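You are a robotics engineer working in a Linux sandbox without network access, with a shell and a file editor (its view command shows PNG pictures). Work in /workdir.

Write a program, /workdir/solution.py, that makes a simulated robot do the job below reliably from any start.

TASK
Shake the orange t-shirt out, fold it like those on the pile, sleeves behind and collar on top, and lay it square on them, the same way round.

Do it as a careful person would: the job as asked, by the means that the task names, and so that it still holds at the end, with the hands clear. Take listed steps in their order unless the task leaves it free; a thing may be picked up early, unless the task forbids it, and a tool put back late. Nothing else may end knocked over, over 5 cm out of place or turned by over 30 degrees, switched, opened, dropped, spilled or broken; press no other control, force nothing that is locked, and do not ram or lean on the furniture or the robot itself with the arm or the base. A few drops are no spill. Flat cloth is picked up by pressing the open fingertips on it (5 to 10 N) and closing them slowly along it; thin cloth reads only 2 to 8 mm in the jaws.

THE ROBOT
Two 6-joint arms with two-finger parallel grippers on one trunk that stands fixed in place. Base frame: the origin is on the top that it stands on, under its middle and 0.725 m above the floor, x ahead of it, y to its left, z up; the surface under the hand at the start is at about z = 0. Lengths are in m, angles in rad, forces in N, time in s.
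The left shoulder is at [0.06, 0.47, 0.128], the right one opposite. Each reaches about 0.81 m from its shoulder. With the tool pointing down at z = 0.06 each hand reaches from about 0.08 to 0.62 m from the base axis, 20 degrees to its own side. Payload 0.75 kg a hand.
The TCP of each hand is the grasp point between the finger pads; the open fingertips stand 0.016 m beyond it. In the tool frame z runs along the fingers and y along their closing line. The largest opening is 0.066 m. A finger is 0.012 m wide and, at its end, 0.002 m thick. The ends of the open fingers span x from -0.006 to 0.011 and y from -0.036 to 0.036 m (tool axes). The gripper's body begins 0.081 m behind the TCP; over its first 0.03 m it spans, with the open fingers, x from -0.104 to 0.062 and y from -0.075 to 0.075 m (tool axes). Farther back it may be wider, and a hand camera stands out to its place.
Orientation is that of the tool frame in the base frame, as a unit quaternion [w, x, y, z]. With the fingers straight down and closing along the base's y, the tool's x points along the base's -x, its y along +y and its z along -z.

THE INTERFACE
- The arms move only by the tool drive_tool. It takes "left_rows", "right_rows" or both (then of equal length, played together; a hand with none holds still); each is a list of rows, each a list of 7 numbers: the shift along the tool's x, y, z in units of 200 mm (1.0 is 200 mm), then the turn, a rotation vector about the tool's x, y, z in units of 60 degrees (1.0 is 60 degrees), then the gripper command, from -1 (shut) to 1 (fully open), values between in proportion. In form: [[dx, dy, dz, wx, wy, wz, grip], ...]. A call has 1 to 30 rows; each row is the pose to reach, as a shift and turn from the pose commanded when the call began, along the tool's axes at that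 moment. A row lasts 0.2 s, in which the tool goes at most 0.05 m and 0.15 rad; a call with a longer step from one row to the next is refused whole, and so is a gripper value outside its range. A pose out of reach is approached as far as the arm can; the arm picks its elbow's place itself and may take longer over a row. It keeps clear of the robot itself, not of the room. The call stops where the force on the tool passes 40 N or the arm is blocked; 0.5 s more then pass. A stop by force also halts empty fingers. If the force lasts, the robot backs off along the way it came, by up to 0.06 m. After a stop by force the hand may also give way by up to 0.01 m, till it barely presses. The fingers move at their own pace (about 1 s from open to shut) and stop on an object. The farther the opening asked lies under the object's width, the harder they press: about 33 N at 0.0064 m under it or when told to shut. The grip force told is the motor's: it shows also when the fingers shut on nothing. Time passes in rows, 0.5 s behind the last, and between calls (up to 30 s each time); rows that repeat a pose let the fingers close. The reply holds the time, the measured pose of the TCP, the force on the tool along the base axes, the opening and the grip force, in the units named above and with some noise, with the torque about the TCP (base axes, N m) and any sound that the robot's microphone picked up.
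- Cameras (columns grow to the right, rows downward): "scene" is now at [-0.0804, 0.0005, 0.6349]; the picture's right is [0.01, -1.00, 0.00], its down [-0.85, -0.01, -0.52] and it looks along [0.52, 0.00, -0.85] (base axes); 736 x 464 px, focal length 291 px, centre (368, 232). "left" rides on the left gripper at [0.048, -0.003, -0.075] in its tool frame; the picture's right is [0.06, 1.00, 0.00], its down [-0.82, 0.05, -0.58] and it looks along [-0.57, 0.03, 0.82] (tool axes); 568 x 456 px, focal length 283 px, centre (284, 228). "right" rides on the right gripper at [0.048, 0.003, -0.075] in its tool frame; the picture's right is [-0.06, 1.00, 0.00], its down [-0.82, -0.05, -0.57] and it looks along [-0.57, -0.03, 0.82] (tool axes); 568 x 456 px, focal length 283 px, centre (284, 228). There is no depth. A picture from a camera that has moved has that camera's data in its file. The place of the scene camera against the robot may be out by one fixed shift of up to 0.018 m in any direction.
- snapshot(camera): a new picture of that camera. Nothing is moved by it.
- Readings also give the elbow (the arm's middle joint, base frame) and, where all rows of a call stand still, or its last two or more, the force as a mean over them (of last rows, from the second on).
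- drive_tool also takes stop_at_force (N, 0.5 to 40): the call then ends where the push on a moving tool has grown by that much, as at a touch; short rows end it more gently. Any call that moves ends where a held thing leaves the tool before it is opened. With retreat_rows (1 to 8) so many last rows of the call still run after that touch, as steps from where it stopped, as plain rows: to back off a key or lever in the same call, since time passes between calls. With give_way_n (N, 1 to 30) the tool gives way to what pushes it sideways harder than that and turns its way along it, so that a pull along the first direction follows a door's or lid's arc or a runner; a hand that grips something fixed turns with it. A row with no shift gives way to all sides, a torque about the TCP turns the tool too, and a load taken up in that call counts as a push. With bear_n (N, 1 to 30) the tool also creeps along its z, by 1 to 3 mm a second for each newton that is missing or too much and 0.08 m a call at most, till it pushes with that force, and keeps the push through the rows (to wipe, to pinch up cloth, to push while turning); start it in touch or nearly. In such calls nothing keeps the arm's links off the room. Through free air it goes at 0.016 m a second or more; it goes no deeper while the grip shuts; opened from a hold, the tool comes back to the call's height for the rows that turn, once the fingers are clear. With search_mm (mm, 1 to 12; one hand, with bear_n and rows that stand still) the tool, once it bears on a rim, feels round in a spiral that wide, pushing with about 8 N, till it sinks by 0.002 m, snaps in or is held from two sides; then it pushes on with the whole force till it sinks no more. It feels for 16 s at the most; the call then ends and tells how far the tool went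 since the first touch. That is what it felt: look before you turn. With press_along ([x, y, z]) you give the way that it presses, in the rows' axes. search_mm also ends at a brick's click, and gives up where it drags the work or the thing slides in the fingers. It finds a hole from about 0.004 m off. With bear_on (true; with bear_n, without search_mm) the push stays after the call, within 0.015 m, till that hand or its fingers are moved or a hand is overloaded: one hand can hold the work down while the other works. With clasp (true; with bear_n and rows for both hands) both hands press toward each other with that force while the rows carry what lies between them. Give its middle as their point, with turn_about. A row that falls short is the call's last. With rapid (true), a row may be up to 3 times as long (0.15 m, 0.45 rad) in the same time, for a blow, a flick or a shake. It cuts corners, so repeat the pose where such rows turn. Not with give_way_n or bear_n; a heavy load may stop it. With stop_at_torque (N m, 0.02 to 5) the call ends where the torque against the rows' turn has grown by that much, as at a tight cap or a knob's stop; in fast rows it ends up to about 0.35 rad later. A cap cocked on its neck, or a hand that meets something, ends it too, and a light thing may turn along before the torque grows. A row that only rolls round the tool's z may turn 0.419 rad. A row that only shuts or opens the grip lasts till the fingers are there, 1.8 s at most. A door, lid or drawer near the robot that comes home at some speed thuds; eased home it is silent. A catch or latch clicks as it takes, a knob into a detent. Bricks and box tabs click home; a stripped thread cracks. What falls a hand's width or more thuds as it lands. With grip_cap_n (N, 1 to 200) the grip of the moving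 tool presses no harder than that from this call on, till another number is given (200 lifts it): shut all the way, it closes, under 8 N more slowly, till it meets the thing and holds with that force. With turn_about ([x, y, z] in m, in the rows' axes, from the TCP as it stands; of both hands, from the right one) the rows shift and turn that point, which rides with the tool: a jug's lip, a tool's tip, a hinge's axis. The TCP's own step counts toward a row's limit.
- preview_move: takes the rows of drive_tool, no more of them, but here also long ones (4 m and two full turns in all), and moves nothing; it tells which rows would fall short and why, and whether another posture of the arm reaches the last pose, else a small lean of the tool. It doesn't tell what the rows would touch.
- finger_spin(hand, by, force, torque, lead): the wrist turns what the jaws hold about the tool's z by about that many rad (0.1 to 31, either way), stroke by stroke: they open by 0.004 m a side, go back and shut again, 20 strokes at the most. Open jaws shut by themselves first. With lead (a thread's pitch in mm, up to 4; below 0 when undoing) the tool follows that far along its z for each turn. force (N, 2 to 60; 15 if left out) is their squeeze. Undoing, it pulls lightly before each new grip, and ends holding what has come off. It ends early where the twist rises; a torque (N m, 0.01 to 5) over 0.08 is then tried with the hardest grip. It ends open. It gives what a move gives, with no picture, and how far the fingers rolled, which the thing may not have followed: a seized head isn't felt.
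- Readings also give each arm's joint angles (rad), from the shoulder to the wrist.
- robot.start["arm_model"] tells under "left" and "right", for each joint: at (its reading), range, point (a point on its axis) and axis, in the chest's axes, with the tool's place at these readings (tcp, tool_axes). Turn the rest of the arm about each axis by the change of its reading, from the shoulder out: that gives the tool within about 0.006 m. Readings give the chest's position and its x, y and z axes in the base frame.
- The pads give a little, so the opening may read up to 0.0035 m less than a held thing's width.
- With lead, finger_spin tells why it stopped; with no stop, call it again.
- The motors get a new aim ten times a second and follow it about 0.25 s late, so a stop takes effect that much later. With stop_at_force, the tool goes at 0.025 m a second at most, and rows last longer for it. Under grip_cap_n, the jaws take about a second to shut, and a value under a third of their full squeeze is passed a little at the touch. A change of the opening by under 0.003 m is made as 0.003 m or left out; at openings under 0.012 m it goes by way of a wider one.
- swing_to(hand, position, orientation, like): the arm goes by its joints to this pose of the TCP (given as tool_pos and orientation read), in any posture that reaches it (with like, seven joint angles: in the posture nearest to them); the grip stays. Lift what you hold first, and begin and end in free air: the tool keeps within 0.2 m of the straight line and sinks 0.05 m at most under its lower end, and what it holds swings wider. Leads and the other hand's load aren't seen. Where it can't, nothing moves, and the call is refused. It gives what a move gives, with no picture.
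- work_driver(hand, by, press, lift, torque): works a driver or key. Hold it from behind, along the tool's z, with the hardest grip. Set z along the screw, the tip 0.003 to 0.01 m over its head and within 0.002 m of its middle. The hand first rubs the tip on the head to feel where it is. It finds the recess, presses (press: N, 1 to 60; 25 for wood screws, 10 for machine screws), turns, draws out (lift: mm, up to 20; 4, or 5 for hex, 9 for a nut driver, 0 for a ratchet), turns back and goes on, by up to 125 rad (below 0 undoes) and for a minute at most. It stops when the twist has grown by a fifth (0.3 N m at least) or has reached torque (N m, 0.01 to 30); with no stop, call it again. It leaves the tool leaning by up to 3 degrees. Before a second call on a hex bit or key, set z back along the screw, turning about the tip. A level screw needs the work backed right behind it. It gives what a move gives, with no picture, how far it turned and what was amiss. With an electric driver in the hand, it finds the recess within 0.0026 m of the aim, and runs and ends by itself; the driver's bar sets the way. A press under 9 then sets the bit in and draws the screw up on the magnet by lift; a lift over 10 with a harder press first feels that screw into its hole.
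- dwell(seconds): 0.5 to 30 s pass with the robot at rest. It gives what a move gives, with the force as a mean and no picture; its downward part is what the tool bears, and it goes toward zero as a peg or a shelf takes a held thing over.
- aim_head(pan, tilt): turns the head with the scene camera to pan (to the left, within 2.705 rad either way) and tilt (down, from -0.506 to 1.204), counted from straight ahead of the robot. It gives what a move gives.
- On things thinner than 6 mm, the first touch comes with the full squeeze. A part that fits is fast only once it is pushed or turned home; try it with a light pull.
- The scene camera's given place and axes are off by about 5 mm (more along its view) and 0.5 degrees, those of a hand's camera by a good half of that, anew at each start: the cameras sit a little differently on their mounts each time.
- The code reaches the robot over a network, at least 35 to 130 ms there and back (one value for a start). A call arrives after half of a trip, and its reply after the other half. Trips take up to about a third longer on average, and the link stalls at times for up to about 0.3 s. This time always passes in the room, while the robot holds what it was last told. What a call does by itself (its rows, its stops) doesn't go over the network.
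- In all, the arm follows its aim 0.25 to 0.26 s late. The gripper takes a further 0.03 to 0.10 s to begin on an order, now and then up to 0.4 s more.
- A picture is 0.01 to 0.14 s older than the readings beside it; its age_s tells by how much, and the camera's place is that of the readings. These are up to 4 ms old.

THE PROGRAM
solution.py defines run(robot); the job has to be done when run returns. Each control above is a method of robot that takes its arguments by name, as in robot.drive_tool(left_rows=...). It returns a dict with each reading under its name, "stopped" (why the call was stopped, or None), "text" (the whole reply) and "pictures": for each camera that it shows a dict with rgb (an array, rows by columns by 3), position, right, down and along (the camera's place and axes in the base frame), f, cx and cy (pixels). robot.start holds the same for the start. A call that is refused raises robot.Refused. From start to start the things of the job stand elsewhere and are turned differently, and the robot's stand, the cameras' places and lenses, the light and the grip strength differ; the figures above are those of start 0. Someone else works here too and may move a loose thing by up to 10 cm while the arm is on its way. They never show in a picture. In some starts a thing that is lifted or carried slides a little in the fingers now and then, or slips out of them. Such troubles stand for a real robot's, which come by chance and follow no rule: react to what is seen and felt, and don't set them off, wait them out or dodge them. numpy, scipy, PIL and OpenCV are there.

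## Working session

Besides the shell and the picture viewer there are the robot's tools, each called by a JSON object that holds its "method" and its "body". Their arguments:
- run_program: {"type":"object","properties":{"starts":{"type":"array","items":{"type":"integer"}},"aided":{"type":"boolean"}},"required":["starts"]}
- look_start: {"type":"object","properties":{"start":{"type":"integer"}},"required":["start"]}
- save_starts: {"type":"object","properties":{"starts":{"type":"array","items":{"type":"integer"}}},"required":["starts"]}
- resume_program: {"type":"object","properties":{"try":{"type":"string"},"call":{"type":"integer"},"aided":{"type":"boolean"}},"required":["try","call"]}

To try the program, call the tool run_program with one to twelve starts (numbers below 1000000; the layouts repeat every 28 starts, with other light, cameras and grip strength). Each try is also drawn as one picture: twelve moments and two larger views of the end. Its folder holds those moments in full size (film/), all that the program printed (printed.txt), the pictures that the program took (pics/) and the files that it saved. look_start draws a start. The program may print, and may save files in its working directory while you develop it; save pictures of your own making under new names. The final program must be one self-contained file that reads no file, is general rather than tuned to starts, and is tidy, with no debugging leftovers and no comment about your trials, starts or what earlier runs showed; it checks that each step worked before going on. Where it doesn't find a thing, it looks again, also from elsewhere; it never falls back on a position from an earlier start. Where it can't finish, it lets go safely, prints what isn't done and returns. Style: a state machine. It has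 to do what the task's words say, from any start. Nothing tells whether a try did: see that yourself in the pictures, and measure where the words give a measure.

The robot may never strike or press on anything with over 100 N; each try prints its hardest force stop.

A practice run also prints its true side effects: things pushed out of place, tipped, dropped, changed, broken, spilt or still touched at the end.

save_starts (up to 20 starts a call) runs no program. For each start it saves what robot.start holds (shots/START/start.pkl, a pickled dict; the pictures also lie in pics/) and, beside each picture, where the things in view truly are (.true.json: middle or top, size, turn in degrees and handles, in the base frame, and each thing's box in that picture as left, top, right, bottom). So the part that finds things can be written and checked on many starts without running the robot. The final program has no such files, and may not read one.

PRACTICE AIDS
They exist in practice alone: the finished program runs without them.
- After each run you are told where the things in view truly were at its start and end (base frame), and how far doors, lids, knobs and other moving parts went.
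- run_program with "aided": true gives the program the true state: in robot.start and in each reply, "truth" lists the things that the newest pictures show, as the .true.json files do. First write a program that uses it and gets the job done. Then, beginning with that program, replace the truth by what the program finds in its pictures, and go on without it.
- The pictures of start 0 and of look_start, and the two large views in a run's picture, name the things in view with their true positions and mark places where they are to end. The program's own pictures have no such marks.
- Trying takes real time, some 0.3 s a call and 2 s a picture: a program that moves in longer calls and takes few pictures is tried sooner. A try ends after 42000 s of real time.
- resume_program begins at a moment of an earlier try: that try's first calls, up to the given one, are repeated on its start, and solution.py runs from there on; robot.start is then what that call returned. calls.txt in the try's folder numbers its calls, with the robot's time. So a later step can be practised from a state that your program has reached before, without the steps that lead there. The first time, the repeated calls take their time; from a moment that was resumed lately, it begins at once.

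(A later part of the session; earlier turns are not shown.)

View /workdir/dev/o.png

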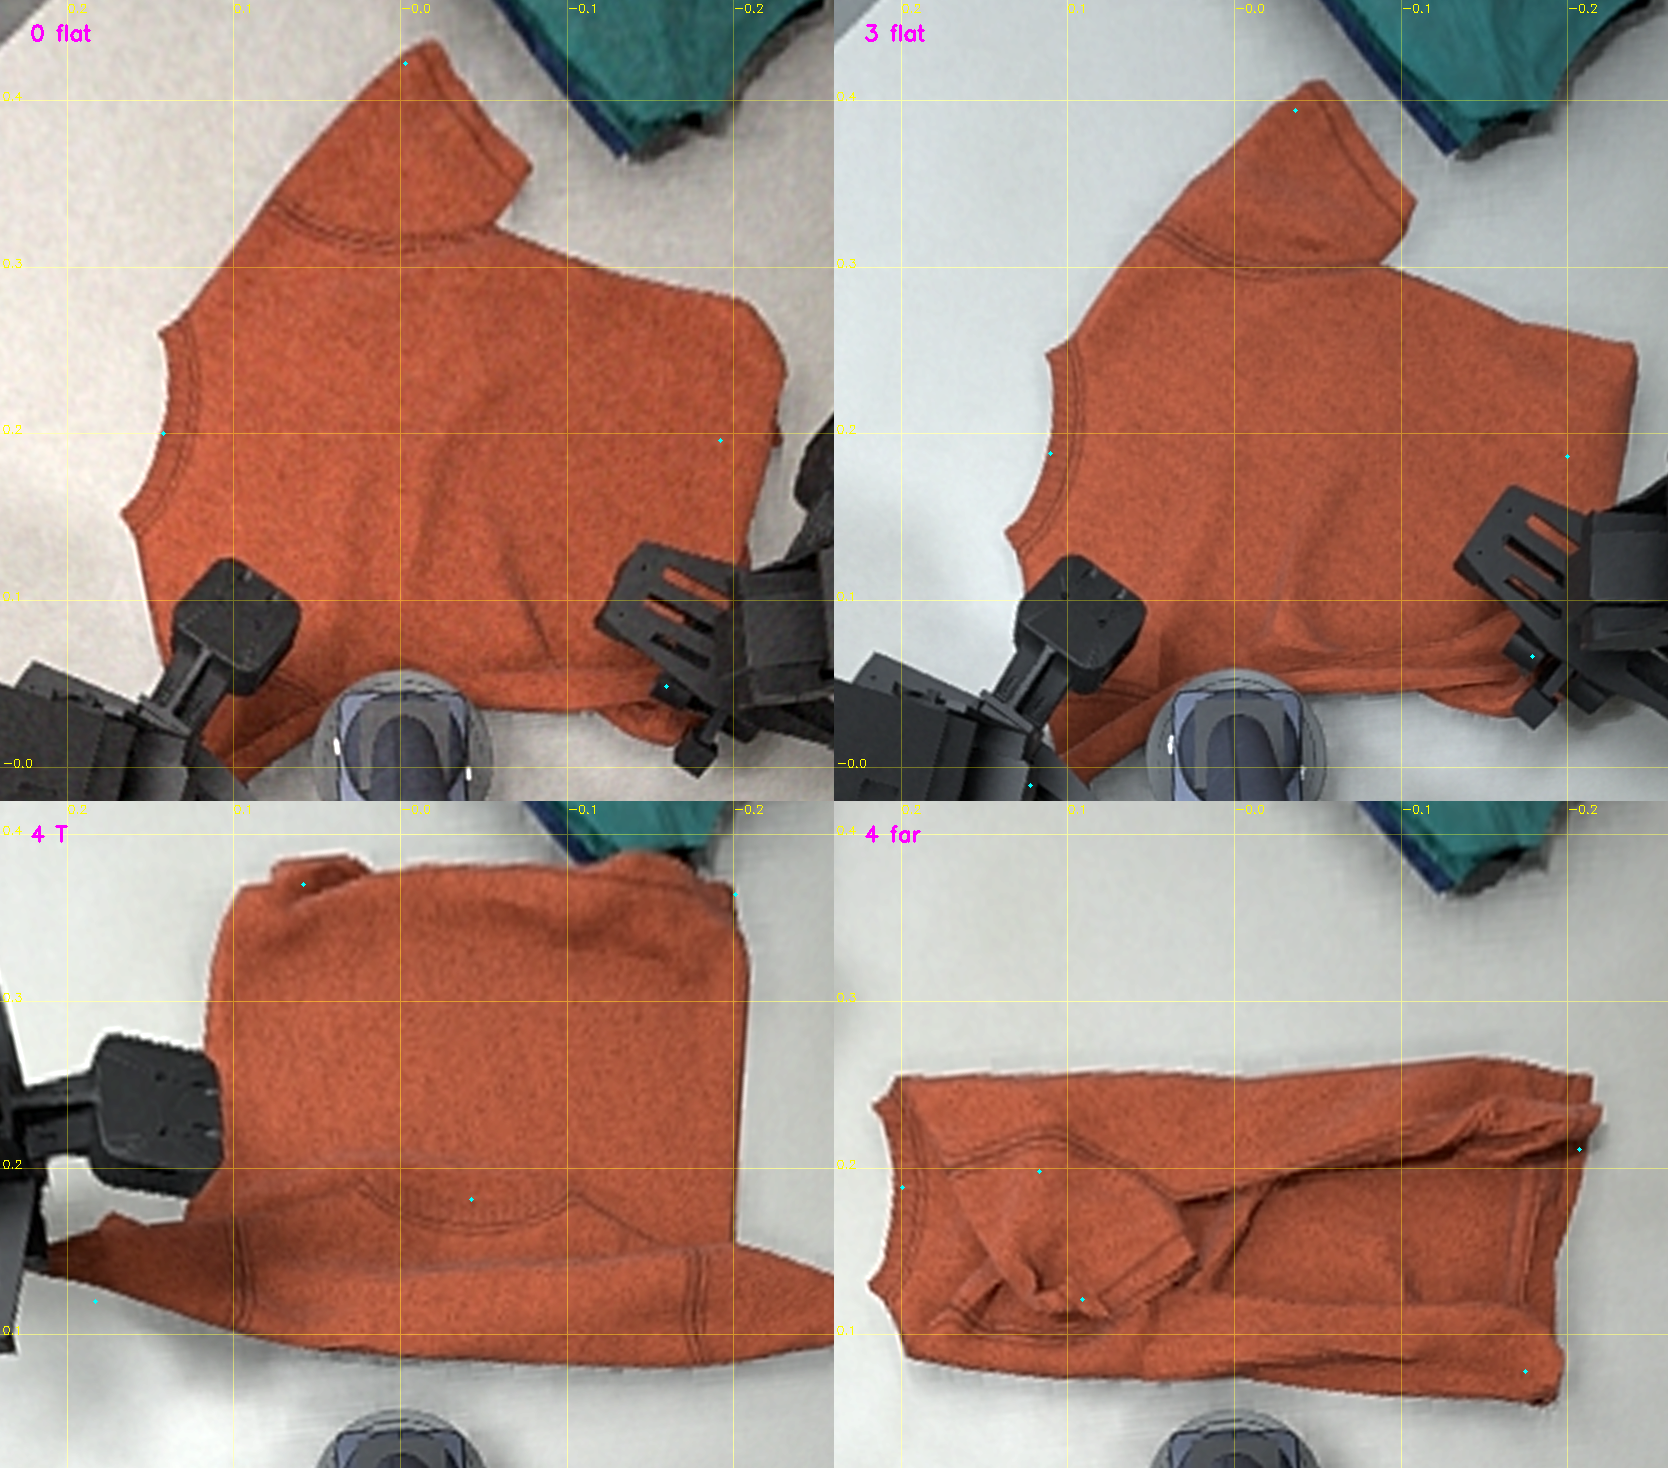

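```bash
cd /workdir; ls; ls dev runs; cat dev/lib.py
```

```text
dev
pics
runs
shots
solution.py
start0
dev:
base0.py
dry.py
e1.py
e2.py
e3.py
e4.py
e5.py
e6.py
fake.py
harness.py
ids.py
kin.py
lib.py
mont.py
o.png
o1.png
o2.png
see.py
sh.py
sheet.py
sheet0.png
sheet1.png
t1.py
t2.py
t3.py
t4.py
t5.py
t6.py
t7.py
util.py

runs:
002_start1
004_start0
005_start0
005_start1
005_start12
005_start4
006_start0
006_start1
006_start10
006_start11
006_start2
006_start3
006_start4
006_start5
006_start6
006_start7
006_start8
006_start9
007_start0
007_start1
007_start2
007_start3
008_start0
008_start1
008_start10
008_start11
008_start2
008_start3
008_start4
008_start5
008_start6
008_start7
008_start8
008_start9
009_start0
009_start1
009_start10
009_start11
009_start2
009_start3
009_start4
009_start5
009_start6
009_start7
009_start8
009_start9
010_start0
010_start1
010_start10
010_start11
010_start2
010_start3
010_start4
010_start5
010_start6
010_start7
010_start8
010_start9
import math
from collections import namedtuple

import cv2
import numpy as np
from scipy.spatial.transform import Rotation

HANDS = ('left', 'right')
OTHER = {'left': 'right', 'right': 'left'}
SIDE = {'left': 1.0, 'right': -1.0}
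SHOULDER = {'left': np.array([0.06, 0.47, 0.128]), 'right': np.array([0.06, -0.47, 0.128])}
WRIST_TO_TCP = 0.2
WRIST_REACH = 0.58
TIP = 0.016
FULL_OPENING = 0.066
DOWN = Rotation.from_matrix(np.diag([-1.0, 1.0, -1.0]))
UP = np.array([0.0, 0.0, 1.0])


class Trouble(Exception):
    """A step did not work; the state machine lets go and looks again."""


def unit(v):
    return np.asarray(v, float) / max(np.linalg.norm(v), 1e-9)


def direction(angle):
    return np.array([math.cos(angle), math.sin(angle)])


def bearing(v):
    return math.atan2(v[1], v[0])


def wrap(angle, period=2 * math.pi):
    return (angle + period / 2) % period - period / 2


def at(xy, z):
    return np.array([xy[0], xy[1], z], float)


# ---------------------------------------------------------------- arms

class Pose(namedtuple('Pose', 'p heading lean')):
    """TCP place, heading of the hand (across its closing line) and lean of the fingers."""

    def rotation(self):
        return (Rotation.from_rotvec([self.lean[1], -self.lean[0], 0.0])
                * Rotation.from_euler('z', self.heading) * DOWN)

    def wrist(self):
        return self.p - WRIST_TO_TCP * self.rotation().apply(UP)

    def moved(self, shift):
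        return Pose(self.p + shift, self.heading, self.lean)

    def blend(self, other, t):
        return Pose(*(a + t * (b - a) for a, b in zip(self, other)))

    @staticmethod
    def of(p, rotation, near):
        z = rotation.apply(UP)
        lean = unit(z[:2]) * math.acos(np.clip(-z[2], -1, 1))
        twist = Rotation.from_rotvec([lean[1], -lean[0], 0.0]).inv() * rotation * DOWN.inv()
        return Pose(np.array(p, float), near + wrap(twist.as_rotvec()[2] - near), lean)


def outward(hand, p):
    return bearing(np.asarray(p)[:2] - SHOULDER[hand][:2])


def nearest_heading(hand, p, line):
    """The heading along a line that asks the least turn of the wrist."""
    return outward(hand, p) + wrap(line - outward(hand, p), math.pi)


def pose_for(hand, p, heading=None, level=False, least=0.0):
    """The most upright pose that reaches p; with level, both fingertips are equally high."""
    p = np.asarray(p, float)
    radial = outward(hand, p)
    heading = radial if heading is None else heading
    way = direction(nearest_heading(hand, p, heading) if level else radial)
    poses = [Pose(p, heading, way * t) for t in np.arange(least, 1.6, 0.03)]
    spans = [np.linalg.norm(q.wrist() - SHOULDER[hand]) for q in poses]
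    return next((q for q, s in zip(poses, spans) if s <= WRIST_REACH), poses[int(np.argmin(spans))])


def grip_value(opening):
    return float(np.clip(2 * opening / FULL_OPENING - 1, -1, 1))


class Arms:
    """Moves the hands through absolute poses by keeping track of the commanded ones."""

    def __init__(self, robot):
        self.robot = robot
        self.reading = dict(robot.start)
        self.pose = {h: self.measured(h) for h in HANDS}
        self.opening = {h: FULL_OPENING if self.width(h) > 0.03 else 0.0 for h in HANDS}

    def measured(self, hand):
        w, x, y, z = self.reading[hand + '_orientation']
        p = self.reading[hand + '_tool_pos']
        return Pose.of(p, Rotation.from_quat([x, y, z, w]), outward(hand, p))

    def width(self, hand):
        return self.reading[hand + '_width']

    def call(self, rows, **options):
        """One drive_tool call; rows maps a hand to its (pose, opening) list."""
        arguments = {}
        for hand, path in rows.items():
            origin, back = self.pose[hand].p, self.pose[hand].rotation().inv()
            arguments[hand + '_rows'] = [
                [*map(float, back.apply(q.p - origin) / 0.2),
                 *map(float, (back * q.rotation()).as_rotvec() / (math.pi / 3)), grip_value(opening)]
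                for q, opening in path]
        reply = self.robot.drive_tool(**arguments, **options)
        self.reading.update(reply)
        for hand, path in rows.items():
            self.pose[hand], self.opening[hand] = path[-1]
            now = self.measured(hand)
            if reply['stopped']:
                self.pose[hand] = now
            elif 'bear_n' in options:
                self.pose[hand] = Pose(now.p - 0.004 * UP, *self.pose[hand][1:])
            elif np.linalg.norm(now.p - self.pose[hand].p) > 0.025:
                self.pose[hand] = now
        return reply['stopped']

    def move(self, speed=0.24, opening=None, **routes):
        """Takes each named hand through its poses; both pass their n-th pose together."""
        routes = {h: list(r) if isinstance(r, list) else [r] for h, r in routes.items()}
        count = max(map(len, routes.values()))
        routes = {h: r + r[-1:] * (count - len(r)) for h, r in routes.items()}
        opening = {h: (opening or {}).get(h, self.opening[h]) for h in routes}
        step = 0.2 * speed
        turn = min(0.42, max(0.14, 3.3 * step))
        rapid = step > 0.049
        if not rapid:
            turn = 0.14
        rows, last = {h: [] for h in routes}, dict(self.pose)
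        for k in range(count):
            n = max(max(np.linalg.norm(r[k].p - last[h].p) / step,
                        (abs(r[k].heading - last[h].heading) + np.linalg.norm(r[k].lean - last[h].lean)) / turn)
                    for h, r in routes.items())
            n = max(1, math.ceil(n))
            for h, r in routes.items():
                rows[h] += [(last[h].blend(r[k], (i + 1) / n), opening[h]) for i in range(n)]
                last[h] = r[k]
        total = len(next(iter(rows.values())))
        for i in range(0, total, 30):
            stop = self.call({h: r[i:i + 30] for h, r in rows.items()}, **({'rapid': True} if rapid else {}))
            if stop:
                raise Trouble(stop)

    def set_jaws(self, opening, *hands):
        for _ in range(3):
            if not self.call({h: [(self.pose[h], opening)] for h in hands}):
                break

    def shake(self, hands, stroke, times):
        rows = {}
        for h in hands:
            rest = self.pose[h]
            rows[h] = [(q, 0.0) for q in [rest.moved(stroke), rest] * times + [rest]]
        stop = self.call(rows, rapid=True)
        if stop:
            raise Trouble(stop)

    def pinch(self, hands, force=6.0):
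        """Presses the open fingertips on the cloth under them and closes them slowly."""
        opening = self.opening[hands[0]]
        down = [float(v) for v in self.pose[hands[0]].rotation().inv().apply(-UP)]
        steps = [opening] * 5 + list(np.linspace(opening, 0, 5)[1:])
        if self.call({h: [(self.pose[h], o) for o in steps] for h in hands}, bear_n=force, press_along=down):
            self.set_jaws(0.0, *hands)


# ---------------------------------------------------------------- pictures

MAP_STEP = 0.002
MAP_X = (-0.25, 0.8)
MAP_Y = (-0.6, 0.6)


def project(picture, points):
    d = np.asarray(points, float) - picture['position']
    depth = np.maximum(d @ picture['along'], 1e-6)
    return np.stack([picture['cx'] - 0.5 + picture['f'] * (d @ picture['right']) / depth,
                     picture['cy'] - 0.5 + picture['f'] * (d @ picture['down']) / depth], -1)


def sample(image, picture, points):
    uv = np.clip(project(picture, points), -1e4, 1e4).astype(np.float32)
    return cv2.remap(image, uv[..., 0], uv[..., 1], cv2.INTER_LINEAR)


def map_points(z):
    xs, ys = np.arange(*MAP_X, MAP_STEP), np.arange(*MAP_Y, MAP_STEP)
    return np.stack(np.broadcast_arrays(xs[:, None], ys[None, :], z), -1)


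def cell_to_xy(rows, columns):
    return np.stack([MAP_X[0] + MAP_STEP * np.asarray(rows), MAP_Y[0] + MAP_STEP * np.asarray(columns)], -1)


class View:
    """A picture with its colours balanced on the table top."""

    def __init__(self, picture):
        self.picture = picture
        rgb = picture['rgb'].astype(np.float32)
        near = sample(rgb, picture, map_points(0.0)[150:330:4, 170:430:4]).reshape(-1, 3)
        grey = near[(near.max(1) < 1.45 * near.min(1))]
        grey = grey[grey.sum(1) > np.median(grey.sum(1))] if len(grey) > 20 else np.full((1, 3), 140.0)
        self.rgb = rgb / np.median(grey, 0).astype(np.float32)
        r, g, b = cv2.split(cv2.GaussianBlur(self.rgb, (0, 0), 0.6))
        self.orange = (r - g) / (r + g + b + 0.12)
        self.teal = (g - r) / (r + g + b + 0.12)

    def cloth_mask(self, z=0.004):
        mask = (sample(self.orange, self.picture, map_points(z)) > 0.11).astype(np.uint8)
        mask = cv2.morphologyEx(mask, cv2.MORPH_OPEN, np.ones((2, 2), np.uint8))
        _, labels, stats, _ = cv2.connectedComponentsWithStats(mask)
        keep = stats[:, cv2.CC_STAT_AREA] > 120
        keep[0] = False
        return keep[labels].astype(np.uint8)

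    def cloth_points(self, z=0.004):
        return cell_to_xy(*np.nonzero(self.cloth_mask(z)))

    def hanging_length(self, p):
        """How far the cloth hangs below the point p; 0 if nothing hangs there."""
        zs = np.arange(min(p[2] - 0.06, 0.42), -0.02, -0.005)
        across = np.arange(-0.08, 0.08, 0.004)
        sheet = np.stack(np.broadcast_arrays(p[0], p[1] + across[None, :], zs[:, None]), -1)
        filled = (sample(self.orange, self.picture, sheet) > 0.11).any(1)
        if not filled[:8].any():
            return 0.0
        gaps = np.nonzero(~filled & (np.arange(len(zs)) > np.argmax(filled)))[0]
        return p[2] - (zs[gaps[0]] if len(gaps) else 0.0)
```

```bash
cd /workdir/dev; cat see.py harness.py ids.py e6.py
```

```text
class Frame(namedtuple('Frame', 'origin yaw')):
    """Axes on the table: s runs along yaw, t to the right of it."""

    def axes(self):
        return np.array([direction(self.yaw - math.pi / 2), direction(self.yaw)])

    def xy(self, *ts):
        return self.origin + np.asarray(ts[0] if len(ts) == 1 else ts, float) @ self.axes()

    def local(self, xy):
        return (np.asarray(xy)[..., :2] - self.origin) @ self.axes().T


def along_line(corners, step):
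    """Points and left-hand normals along a polygonal line."""
    points, normals = [], []
    for a, b in zip(np.asarray(corners, float), np.asarray(corners, float)[1:]):
        n = max(1, round(np.linalg.norm(b - a) / step))
        points += [a + (b - a) * (i + 0.5) / n for i in range(n)]
        normals += [unit([a[1] - b[1], b[0] - a[0]])] * n
    return np.array(points), np.array(normals)


FOOT_EDGE = np.array([(0.168, 0.48), (0.168, 0.441), (0.103, 0.376), (0.016, 0.376), (-0.028, 0.422)])
POST_EDGE = [np.array([0.004, 0.0]) + 0.0545 * direction(a) for a in np.radians(np.arange(130, -131, -10))]


def camera_error(picture):
    """The shift of the scene camera that puts the robot's own feet and post where they belong."""
    lines = [along_line(line, 0.008) for line in (FOOT_EDGE, FOOT_EDGE[::-1] * [1, -1], POST_EDGE)]
    points, normals = (np.vstack(part) for part in zip(*lines))
    shade = np.log(cv2.GaussianBlur(picture['rgb'].astype(np.float32).mean(2), (0, 0), 0.6) + 10)
    best = np.zeros(3)
    for span, step in ((0.027, 0.003), (0.004, 0.001)):
        steps = np.arange(-span, span + 1e-6, step)
        shifts = best + np.stack(np.meshgrid(steps, steps, steps), -1).reshape(-1, 3)
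        outer, inner = (sample(shade, picture, np.pad(points + k * normals, ((0, 0), (0, 1))) - shifts[:, None])
                        for k in (0.003, -0.003))
        score = np.tanh((outer - inner) / 0.6).mean(1) - 40 * shifts[:, 2] ** 2
        best = shifts[np.argmax(score)]
    return best


PILE_HEIGHT = 0.042
Pile = namedtuple('Pile', 'frame width length')


def find_pile(view):
    """The top shirt of the pile, its frame pointing away from the collar; None if it is not seen whole."""
    mask = (sample(view.teal, view.picture, map_points(0.9 * PILE_HEIGHT)) > 0.09).astype(np.uint8)
    mask = cv2.morphologyEx(mask, cv2.MORPH_OPEN, np.ones((5, 5), np.uint8))
    for contour in cv2.findContours(mask, cv2.RETR_EXTERNAL, cv2.CHAIN_APPROX_NONE)[0]:
        if not 0.03 < cv2.contourArea(contour) * MAP_STEP ** 2 < 0.06:
            continue
        edge = cell_to_xy(contour[:, 0, 1], contour[:, 0, 0])

        def box(yaw):
            return np.percentile(Frame(np.zeros(2), yaw).local(edge), [5, 95], axis=0)

        yaw = min(np.radians(np.arange(0, 90, 0.5)), key=lambda a: np.prod(np.diff(box(a), axis=0)))
        if np.diff(np.diff(box(yaw), axis=0)[0]) < 0:
            yaw += math.pi / 2
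        low, high = box(yaw)
        frame = Frame(Frame(np.zeros(2), yaw).xy((low + high) / 2), yaw)
        t, s = frame.local(edge).T
        middle = abs(t) < 0.02
        if s[middle & (s > 0)].mean() < -s[middle & (s < 0)].mean():
            frame = Frame(frame.origin, wrap(yaw + math.pi))
        return Pile(frame, *(high - low))
    return None

import pickle as _pk, time as _t
_LOG=open('log.txt','w')
def log(*a):
    print(*[np.round(x,3) if isinstance(x,(np.ndarray,float,np.floating)) else x for x in a],file=_LOG); _LOG.flush()
class Spy:
    def __init__(s,robot):
        s.r=robot; s.start=robot.start; s.Refused=robot.Refused; s.n=0; s.rec=[]; s.truth=robot.start.get('truth'); s.arms=None; s.t0=_t.time(); s.k=0
    def shirt(s):
        T=[x for x in (s.truth or []) if 'orange' in x['name']]
        return T[0] if T else None
    def __getattr__(s,name):
        def f(**kw):
            cmd={h:(q.p.copy(),q.rotation().as_quat()) for h,q in s.arms.pose.items()} if s.arms else None
            rep=getattr(s.r,name)(**kw); s.n+=1
            if rep.get('truth'): s.truth=rep['truth']
            s.rec.append((name,kw,cmd,{k:v for k,v in rep.items() if k not in('pictures','text')}))
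            _pk.dump(s.rec,open('rec.pkl','wb'))
            if name=='snapshot':
                s.k+=1; T=s.shirt()
                log(f'  #{s.n} snap',kw['camera'],*([T['own_corners'],T['neck'],T['lies_open']] if T else []))
            elif name=='drive_tool':
                hs=[h for h in HANDS if h+'_rows' in kw]
                log(f'  #{s.n} t={rep["clock"]} ({_t.time()-s.t0:.0f}s) n={len(kw[hs[0]+"_rows"])}',*[k for k in kw if 'rows' not in k and k!='press_along'],*[f'| {h[0]} {np.round(rep[h+"_tool_pos"],3).tolist()} F{rep[h+"_force"]} w{rep[h+"_width"]}' for h in hs],rep['stopped'] or '')
            return rep
        return f
IDS={0: [0.3348, 0.3858, 0.3, -0.4705], 1: [0.3162, 0.4204, 0.2932, -0.4114], 2: [0.2607, 0.3864, 0.3002, -0.4698], 3: [0.3218, 0.3705, 0.3004, -0.4696], 4: [0.3367, 0.4742, 0.3003, -0.4701], 5: [0.2766, 0.3146, 0.2932, -0.4118], 6: [0.3072, 0.3771, 0.2931, -0.4114], 7: [0.2504, 0.3364, 0.2932, -0.4116], 8: [0.2974, 0.3705, 0.3002, -0.4693], 9: [0.3227, 0.4957, 0.3003, -0.4697], 10: [0.3268, 0.4486, 0.293, -0.4118], 11: [0.3253, 0.4488, 0.2934, -0.4118], 12: [0.2862, 0.4403, 0.3003, -0.4695], 13: [0.3512, 0.4587, 0.2929, -0.4114], 14: [0.3593, 0.4638, 0.3006, -0.4699], 15: [0.3702, 0.428, 0.3006, -0.4705], 16: [0.2763, 0.3517, 0.3001, -0.4706], 17: [0.2765, 0.3551, 0.3006, -0.4688], 18: [0.2754, 0.4204, 0.3003, -0.4707], 19: [0.3133, 0.4843, 0.2931, -0.4116], 20: [0.2832, 0.3732, 0.3001, -0.4699], 21: [0.2606, 0.3285, 0.2932, -0.4114], 22: [0.2795, 0.428, 0.3004, -0.4702], 23: [0.2862, 0.3067, 0.3002, -0.4701], 24: [0.3411, 0.438, 0.2932, -0.4118], 25: [0.3831, 0.4622, 0.2933, -0.4117], 26: [0.355, 0.4297, 0.3002, -0.4692], 27: [0.2902, 0.3399, 0.3004, -0.4697]}
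def start_id(robot):
    v=np.array(list(robot.start['left_tool_pos'][:2])+list(robot.start['right_tool_pos'][:2]))
    return min(IDS,key=lambda k:np.abs(v-IDS[k]).sum())

R=math.radians
def fit(pat,pts):
    a=np.array(pat); b=np.array(pts)[:,:2]; ac=a-a.mean(0); bc=b-b.mean(0)
    th=math.atan2((ac[:,0]*bc[:,1]-ac[:,1]*bc[:,0]).sum(),(ac*bc).sum())
    F=Frame(np.zeros(2),th+math.pi/2); F=Frame(b.mean(0)-F.xy(*a.mean(0)),F.yaw)
    log('FIT',F.origin,math.degrees(F.yaw),F.local(b).round(3).tolist()); return F
def run(robot):
    sid=start_id(robot); robot=Spy(robot); A=Arms(robot); robot.arms=A
    try: body(robot,A,sid)
    except Trouble as e: log('TROUBLE',e); print('trouble',e); robot.snapshot(camera='scene')
def body(robot,A,sid):
    err=[]
    def view(p):
        if not err: err.append(camera_error(p)); log('CAM',err[0])
        return View(dict(p,position=p['position']+err[0]))
    def look(tag=''): log('LOOK',tag); return view(robot.snapshot(camera='scene')['pictures']['scene'])
    def park(h): return pose_for(h,[0.24,SIDE[h]*0.38,0.22])
    def corners(): return np.array(robot.shirt()['own_corners'])
    def approach(goals,opening=0.04,least=0.0):
        q={h:pose_for(h,at(xy,TIP+0.009),hd,level=True,least=least) for h,(xy,hd) in goals.items()}
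        A.move(speed=0.5,opening={h:opening for h in q},**{h:([A.pose[h].moved(0.07*UP)] if A.pose[h].p[2]<0.09 else [A.pose[h]])+[p.moved(0.06*UP)] for h,p in q.items()})
        A.move(speed=0.2,**q)
    def take(goals,together=False,**k):
        approach(goals,**k)
        if together:
            try: A.pinch(list(goals))
            except robot.Refused as e: log('REFUSED',e); together=False
        if not together:
            for h in goals: A.pinch([h])
        for h in goals:
            log('PINCH',h,goals[h][0],A.width(h),'lean',np.linalg.norm(A.pose[h].lean))
            if A.width(h)<0.001: raise Trouble('empty')
    def tip(v,origin,way):
        P=v.cloth_points(); s=(P-origin)@way; t=P[np.argmax(s)]
        return P[np.linalg.norm(P-t,axis=1)<0.03].mean(0)
    def lay(h,H,more):
        s=SIDE[h]
        v=look(); L=v.hanging_length(A.measured(h).p); log('LENGTH',L)
        if L==0: raise Trouble('nothing hangs')
        zend=max(0.06,L-0.22-more)
        A.move(speed=0.3,**{h:[pose_for(h,[0.22,-s*0.06,min(H,L+0.03)]),pose_for(h,[0.22,s*0.27,zend])]})
        v=look()
        return tip(v,np.zeros(2),np.array([0,-s])),L
    def route(*poses): return {h:[q[h] for q in poses] for h in poses[0]}
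    def pair(l,r,hl,hr,least=0.0): return dict(left=pose_for('left',l,hl,least=least),right=pose_for('right',r,hr,least=least))
    def away(*hs,opening=0.035,up=0.08):
        A.set_jaws(opening,*hs)
        A.move(speed=0.5,**{h:[A.pose[h].moved(up*UP),park(h)] for h in hs})
    rep=robot.aim_head(pan=0.1,tilt=1.08); A.reading.update(rep)
    v=look('start'); P=v.cloth_points(0.04); c=P.mean(0)
    P0=find_pile(v).frame
    A.move(speed=0.55,opening={'left':0.042},left=pose_for('left',at(c,0.13)),right=park('right'))
    A.move(left=pose_for('left',at(c,0.058))); A.set_jaws(0,'left'); log('HEAP',A.width('left'))
    A.move(speed=0.45,left=[pose_for('left',at(c,0.22)),pose_for('left',[0.22,-0.04,0.42])])
    A.shake(['left'],-0.12*UP,2)
    t,L=lay('left',0.42,0)
    take({'right':(t,None)})
    A.set_jaws(0.04,'left')
    A.move(speed=0.45,left=[A.pose['left'].moved(0.1*UP),park('left')],right=[A.pose['right'].moved(0.1*UP),pose_for('right',[0.22,0.04,0.58])])
    A.shake(['right'],-0.12*UP,2)
    t,L=lay('right',0.58,0)
    take({'left':(t,None)})
    hl,hr=R(-90),R(90)
    A.move(speed=0.4,**pair([0.30,0.315,0.40],[0.30,-0.145,0.40],hl,hr,0.6))
    A.shake(HANDS,-0.12*UP,2)
    look('hang2')
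    C=corners(); tl=int(np.argmin(np.linalg.norm(C-A.pose['left'].p,axis=1))); tr=int(np.argmin(np.linalg.norm(C-A.pose['right'].p,axis=1))); log('HELD',tl,tr)
    if tr!=3: raise Trouble('other hold')
    if tl!=2:
        A.move(speed=0.3,**route(pair([0.376,0.35,0.36],[0.44,-0.1,0.36],hl,hr,0.6),pair([0.157,0.29,0.13],[0.17,-0.13,0.13],hl,hr,0.4),pair([0.17,0.3,0.04],[0.14,-0.13,0.04],hl,hr,0.3)))
        away('left')
        look('H'); C=corners()
        take({'left':(C[2,:2]+[-0.008,-0.006],R(-75))})
        A.move(speed=0.4,**route({h:A.pose[h].moved(0.12*UP) for h in HANDS},pair([0.36,0.18,0.42],[0.36,-0.28,0.42],hl,hr,0.6)))
        A.shake(HANDS,-0.10*UP,2)
        look('hangT')
    A.move(speed=0.3,**route(pair([0.42,0.18,0.36],[0.42,-0.28,0.36],hl,hr,0.5),pair([0.12,0.18,0.10],[0.12,-0.28,0.10],hl,hr,0.0)))
    A.set_jaws(0.04,'right')
    A.move(speed=0.5,right=pose_for('right',[0.2,-0.28,0.22]))
    look('T'); C=corners(); ka=int(np.argmax(C[:2,1]))
    take({'right':(C[ka,:2]+[-0.008,-0.008],None)})
    # side hold
    yaw=R(86); F=Frame(0.195*direction(yaw-math.pi/2)+0.245*direction(yaw),yaw)
    rho=R([5,12,19][sid%3]); d=direction(yaw-math.pi/2+rho)
    G=dict(left=F.xy(-0.238,-0.122),right=F.xy(-0.133,-0.415))
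    hl=R(-35); hr=[R(-30),R(60)][sid//6]
    def rolled(h,drag,least=0.0):
        hs=dict(left=h,right=max(0,h-(G['right']-G['left'])@d))
        return pair(*[at(G[k]+d*(hs[k]+drag),hs[k]*0.97+0.028) for k in HANDS],hl,hr,least)
    A.move(speed=0.4,**route({h:A.pose[h].moved(0.12*UP) for h in HANDS},rolled(0.54,-0.22,0.5)))
    A.shake(HANDS,-0.10*UP,3)
    look('hangS')
    A.move(speed=0.3,**rolled(0.51,0.0,0.5))
    A.move(speed=0.24,**route(rolled(0.47,0.03,0.5),rolled(0.25,0.025,0.2),rolled(0.08,0.012),rolled(0,0)))
    look('flat'); C=corners(); N=robot.shirt()['neck']
    pat=[(0.14,-0.425),(0.245,-0.12),(0,-0.015)]
    F=fit(pat,[C[1-ka],C[3],N])
    half=[0.094,0.084][sid//2%2]
    def fold(side):
        g={h:F.local(A.measured(h).p) for h in HANDS}; log('FOLD',g)
        rows=[]
        for ang in (40,75,110,145,180):
            q={}
            for h in HANDS:
                r=side*g[h][0]-half; k=math.sin(R(ang))
                t=side*(half+r*math.cos(R(ang))+0.004*ang/180)
                q[h]=pose_for(h,at(F.xy(t,g[h][1]),0.033+0.7*r*k),A.pose[h].heading)
            rows.append(q)
        A.move(speed=0.2,**route(*rows))
        look('folding')
        away(*HANDS,opening=0.03)
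    fold(-1)
    look('near'); C=corners(); N=robot.shirt()['neck']
    F=fit(pat,[C[1-ka],C[3],N])
    take(dict(left=(F.xy(0.235,-0.125),F.yaw-math.pi),right=(F.xy(0.133,-0.41),F.yaw)),together=sid%2==0)
    fold(1)
    look('far'); robot.snapshot(camera='left')
    var=sid%4; inset=[0.03,0.025,0.03,0.04][var]; w=half-0.017
    P=Frame(P0.xy(0,-0.003),P0.yaw+R(1))
    if var in (1,3):
        approach({'right':(F.xy(0,-0.385),F.yaw)})
        q=A.pose['right']; sh=-0.125*direction(F.yaw)
        A.call({'right':[(q,0.04)]*4+[(q.moved(at(sh*i/7,0)),0.04) for i in range(1,8)]},bear_n=4)
        A.move(speed=0.5,right=[A.pose['right'].moved(0.08*UP),park('right')])
        look('slid'); N2=robot.shirt()['neck']; F=Frame(F.origin+np.subtract(N2,N)[:2],F.yaw); log('SLID',np.subtract(N2,N))
    if var==2:
        goals=dict(left=(F.xy(w-0.005,-0.41),None),right=(F.xy(-w+0.005,-0.41),None))
        take(goals,least=0.42)
        rows=[]
        for s,z in ((-0.37,0.10),(-0.25,0.175),(-0.12,0.13),(-0.03,0.04)):
            rows.append(pair(at(F.xy(w-0.005,s),z),at(F.xy(-w+0.005,s),z),R(-80),R(135),0.42 if s<-0.2 else 0.15))
        A.move(**route(*rows))
        A.set_jaws(0.03,*HANDS)
        A.move(speed=0.4,**{h:A.pose[h].moved(0.08*UP) for h in HANDS})
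        A.move(speed=0.5,left=park('left'),right=[pose_for('right',[0.22,0.0,0.16]),park('right')])
        look('half')
    if var in (0,2): hl,hr=F.yaw-math.pi,F.yaw-R(12)
    else: hl,hr=F.yaw-R(90),F.yaw-R(90)
    ql=F.xy(-w,-inset); qr=F.xy(w,-inset)
    if var in (0,2):
        take({'right':(qr,hr)}); take({'left':(ql,hl)},least=0.45)
    else:
        q=dict(left=Pose(at(ql,TIP+0.009),hr-math.pi,0.05*direction(hr)),right=pose_for('right',at(qr,TIP+0.009),hr))
        log('Q',q)
        A.move(speed=0.5,opening={h:0.04 for h in q},**{h:p.moved(0.06*UP) for h,p in q.items()})
        A.move(speed=0.2,**q)
        for h in HANDS: A.pinch([h]); log('PINCH',h,A.width(h))
        hl,hr=q['left'].heading,q['right'].heading
    look('shoulders')
    turn=P.yaw-F.yaw
    def over(s,z,least=0.55): return pair(at(P.xy(-w,s),z),at(P.xy(w,s),z),max(hl+turn,R(-190)),hr+turn,least)
    def above(s,z,t=0.0): return pair(at(F.xy(t-w,s),z),at(F.xy(t+w,s),z),hl,hr,max(min(0.55,2*z),0.4*(var in (0,2))))
    top=0.042; end=-0.11+inset
    if var==2:
        A.move(**route(above(-0.05,0.10),above(-0.12,0.22,0.02),above(-0.16,0.28,0.06),over(0.12,0.27)))
        look('hangP')
        A.move(speed=0.16,**route(over(0.125,top+0.20),over(0.0,top+0.11),over(end,top+0.04)))
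    else:
        Lh=0.43-inset
        A.move(**route(above(-0.04,0.10),above(-0.10,0.30,0.03),above(-0.17,0.49,0.07),over(-0.11,top+Lh+0.03)))
        look('hangP')
        A.move(speed=0.16,**route(over(-0.095,top+Lh),over(0.02,top+Lh-0.10),over(0.105,top+Lh-0.195)))
        look('laid')
        A.move(speed=0.16,**route(over(0.05,top+0.175),over(-0.03,top+0.11),over(end,top+0.04)))
    look('placed')
    away(*HANDS,opening=0.03)
    look('end')
```

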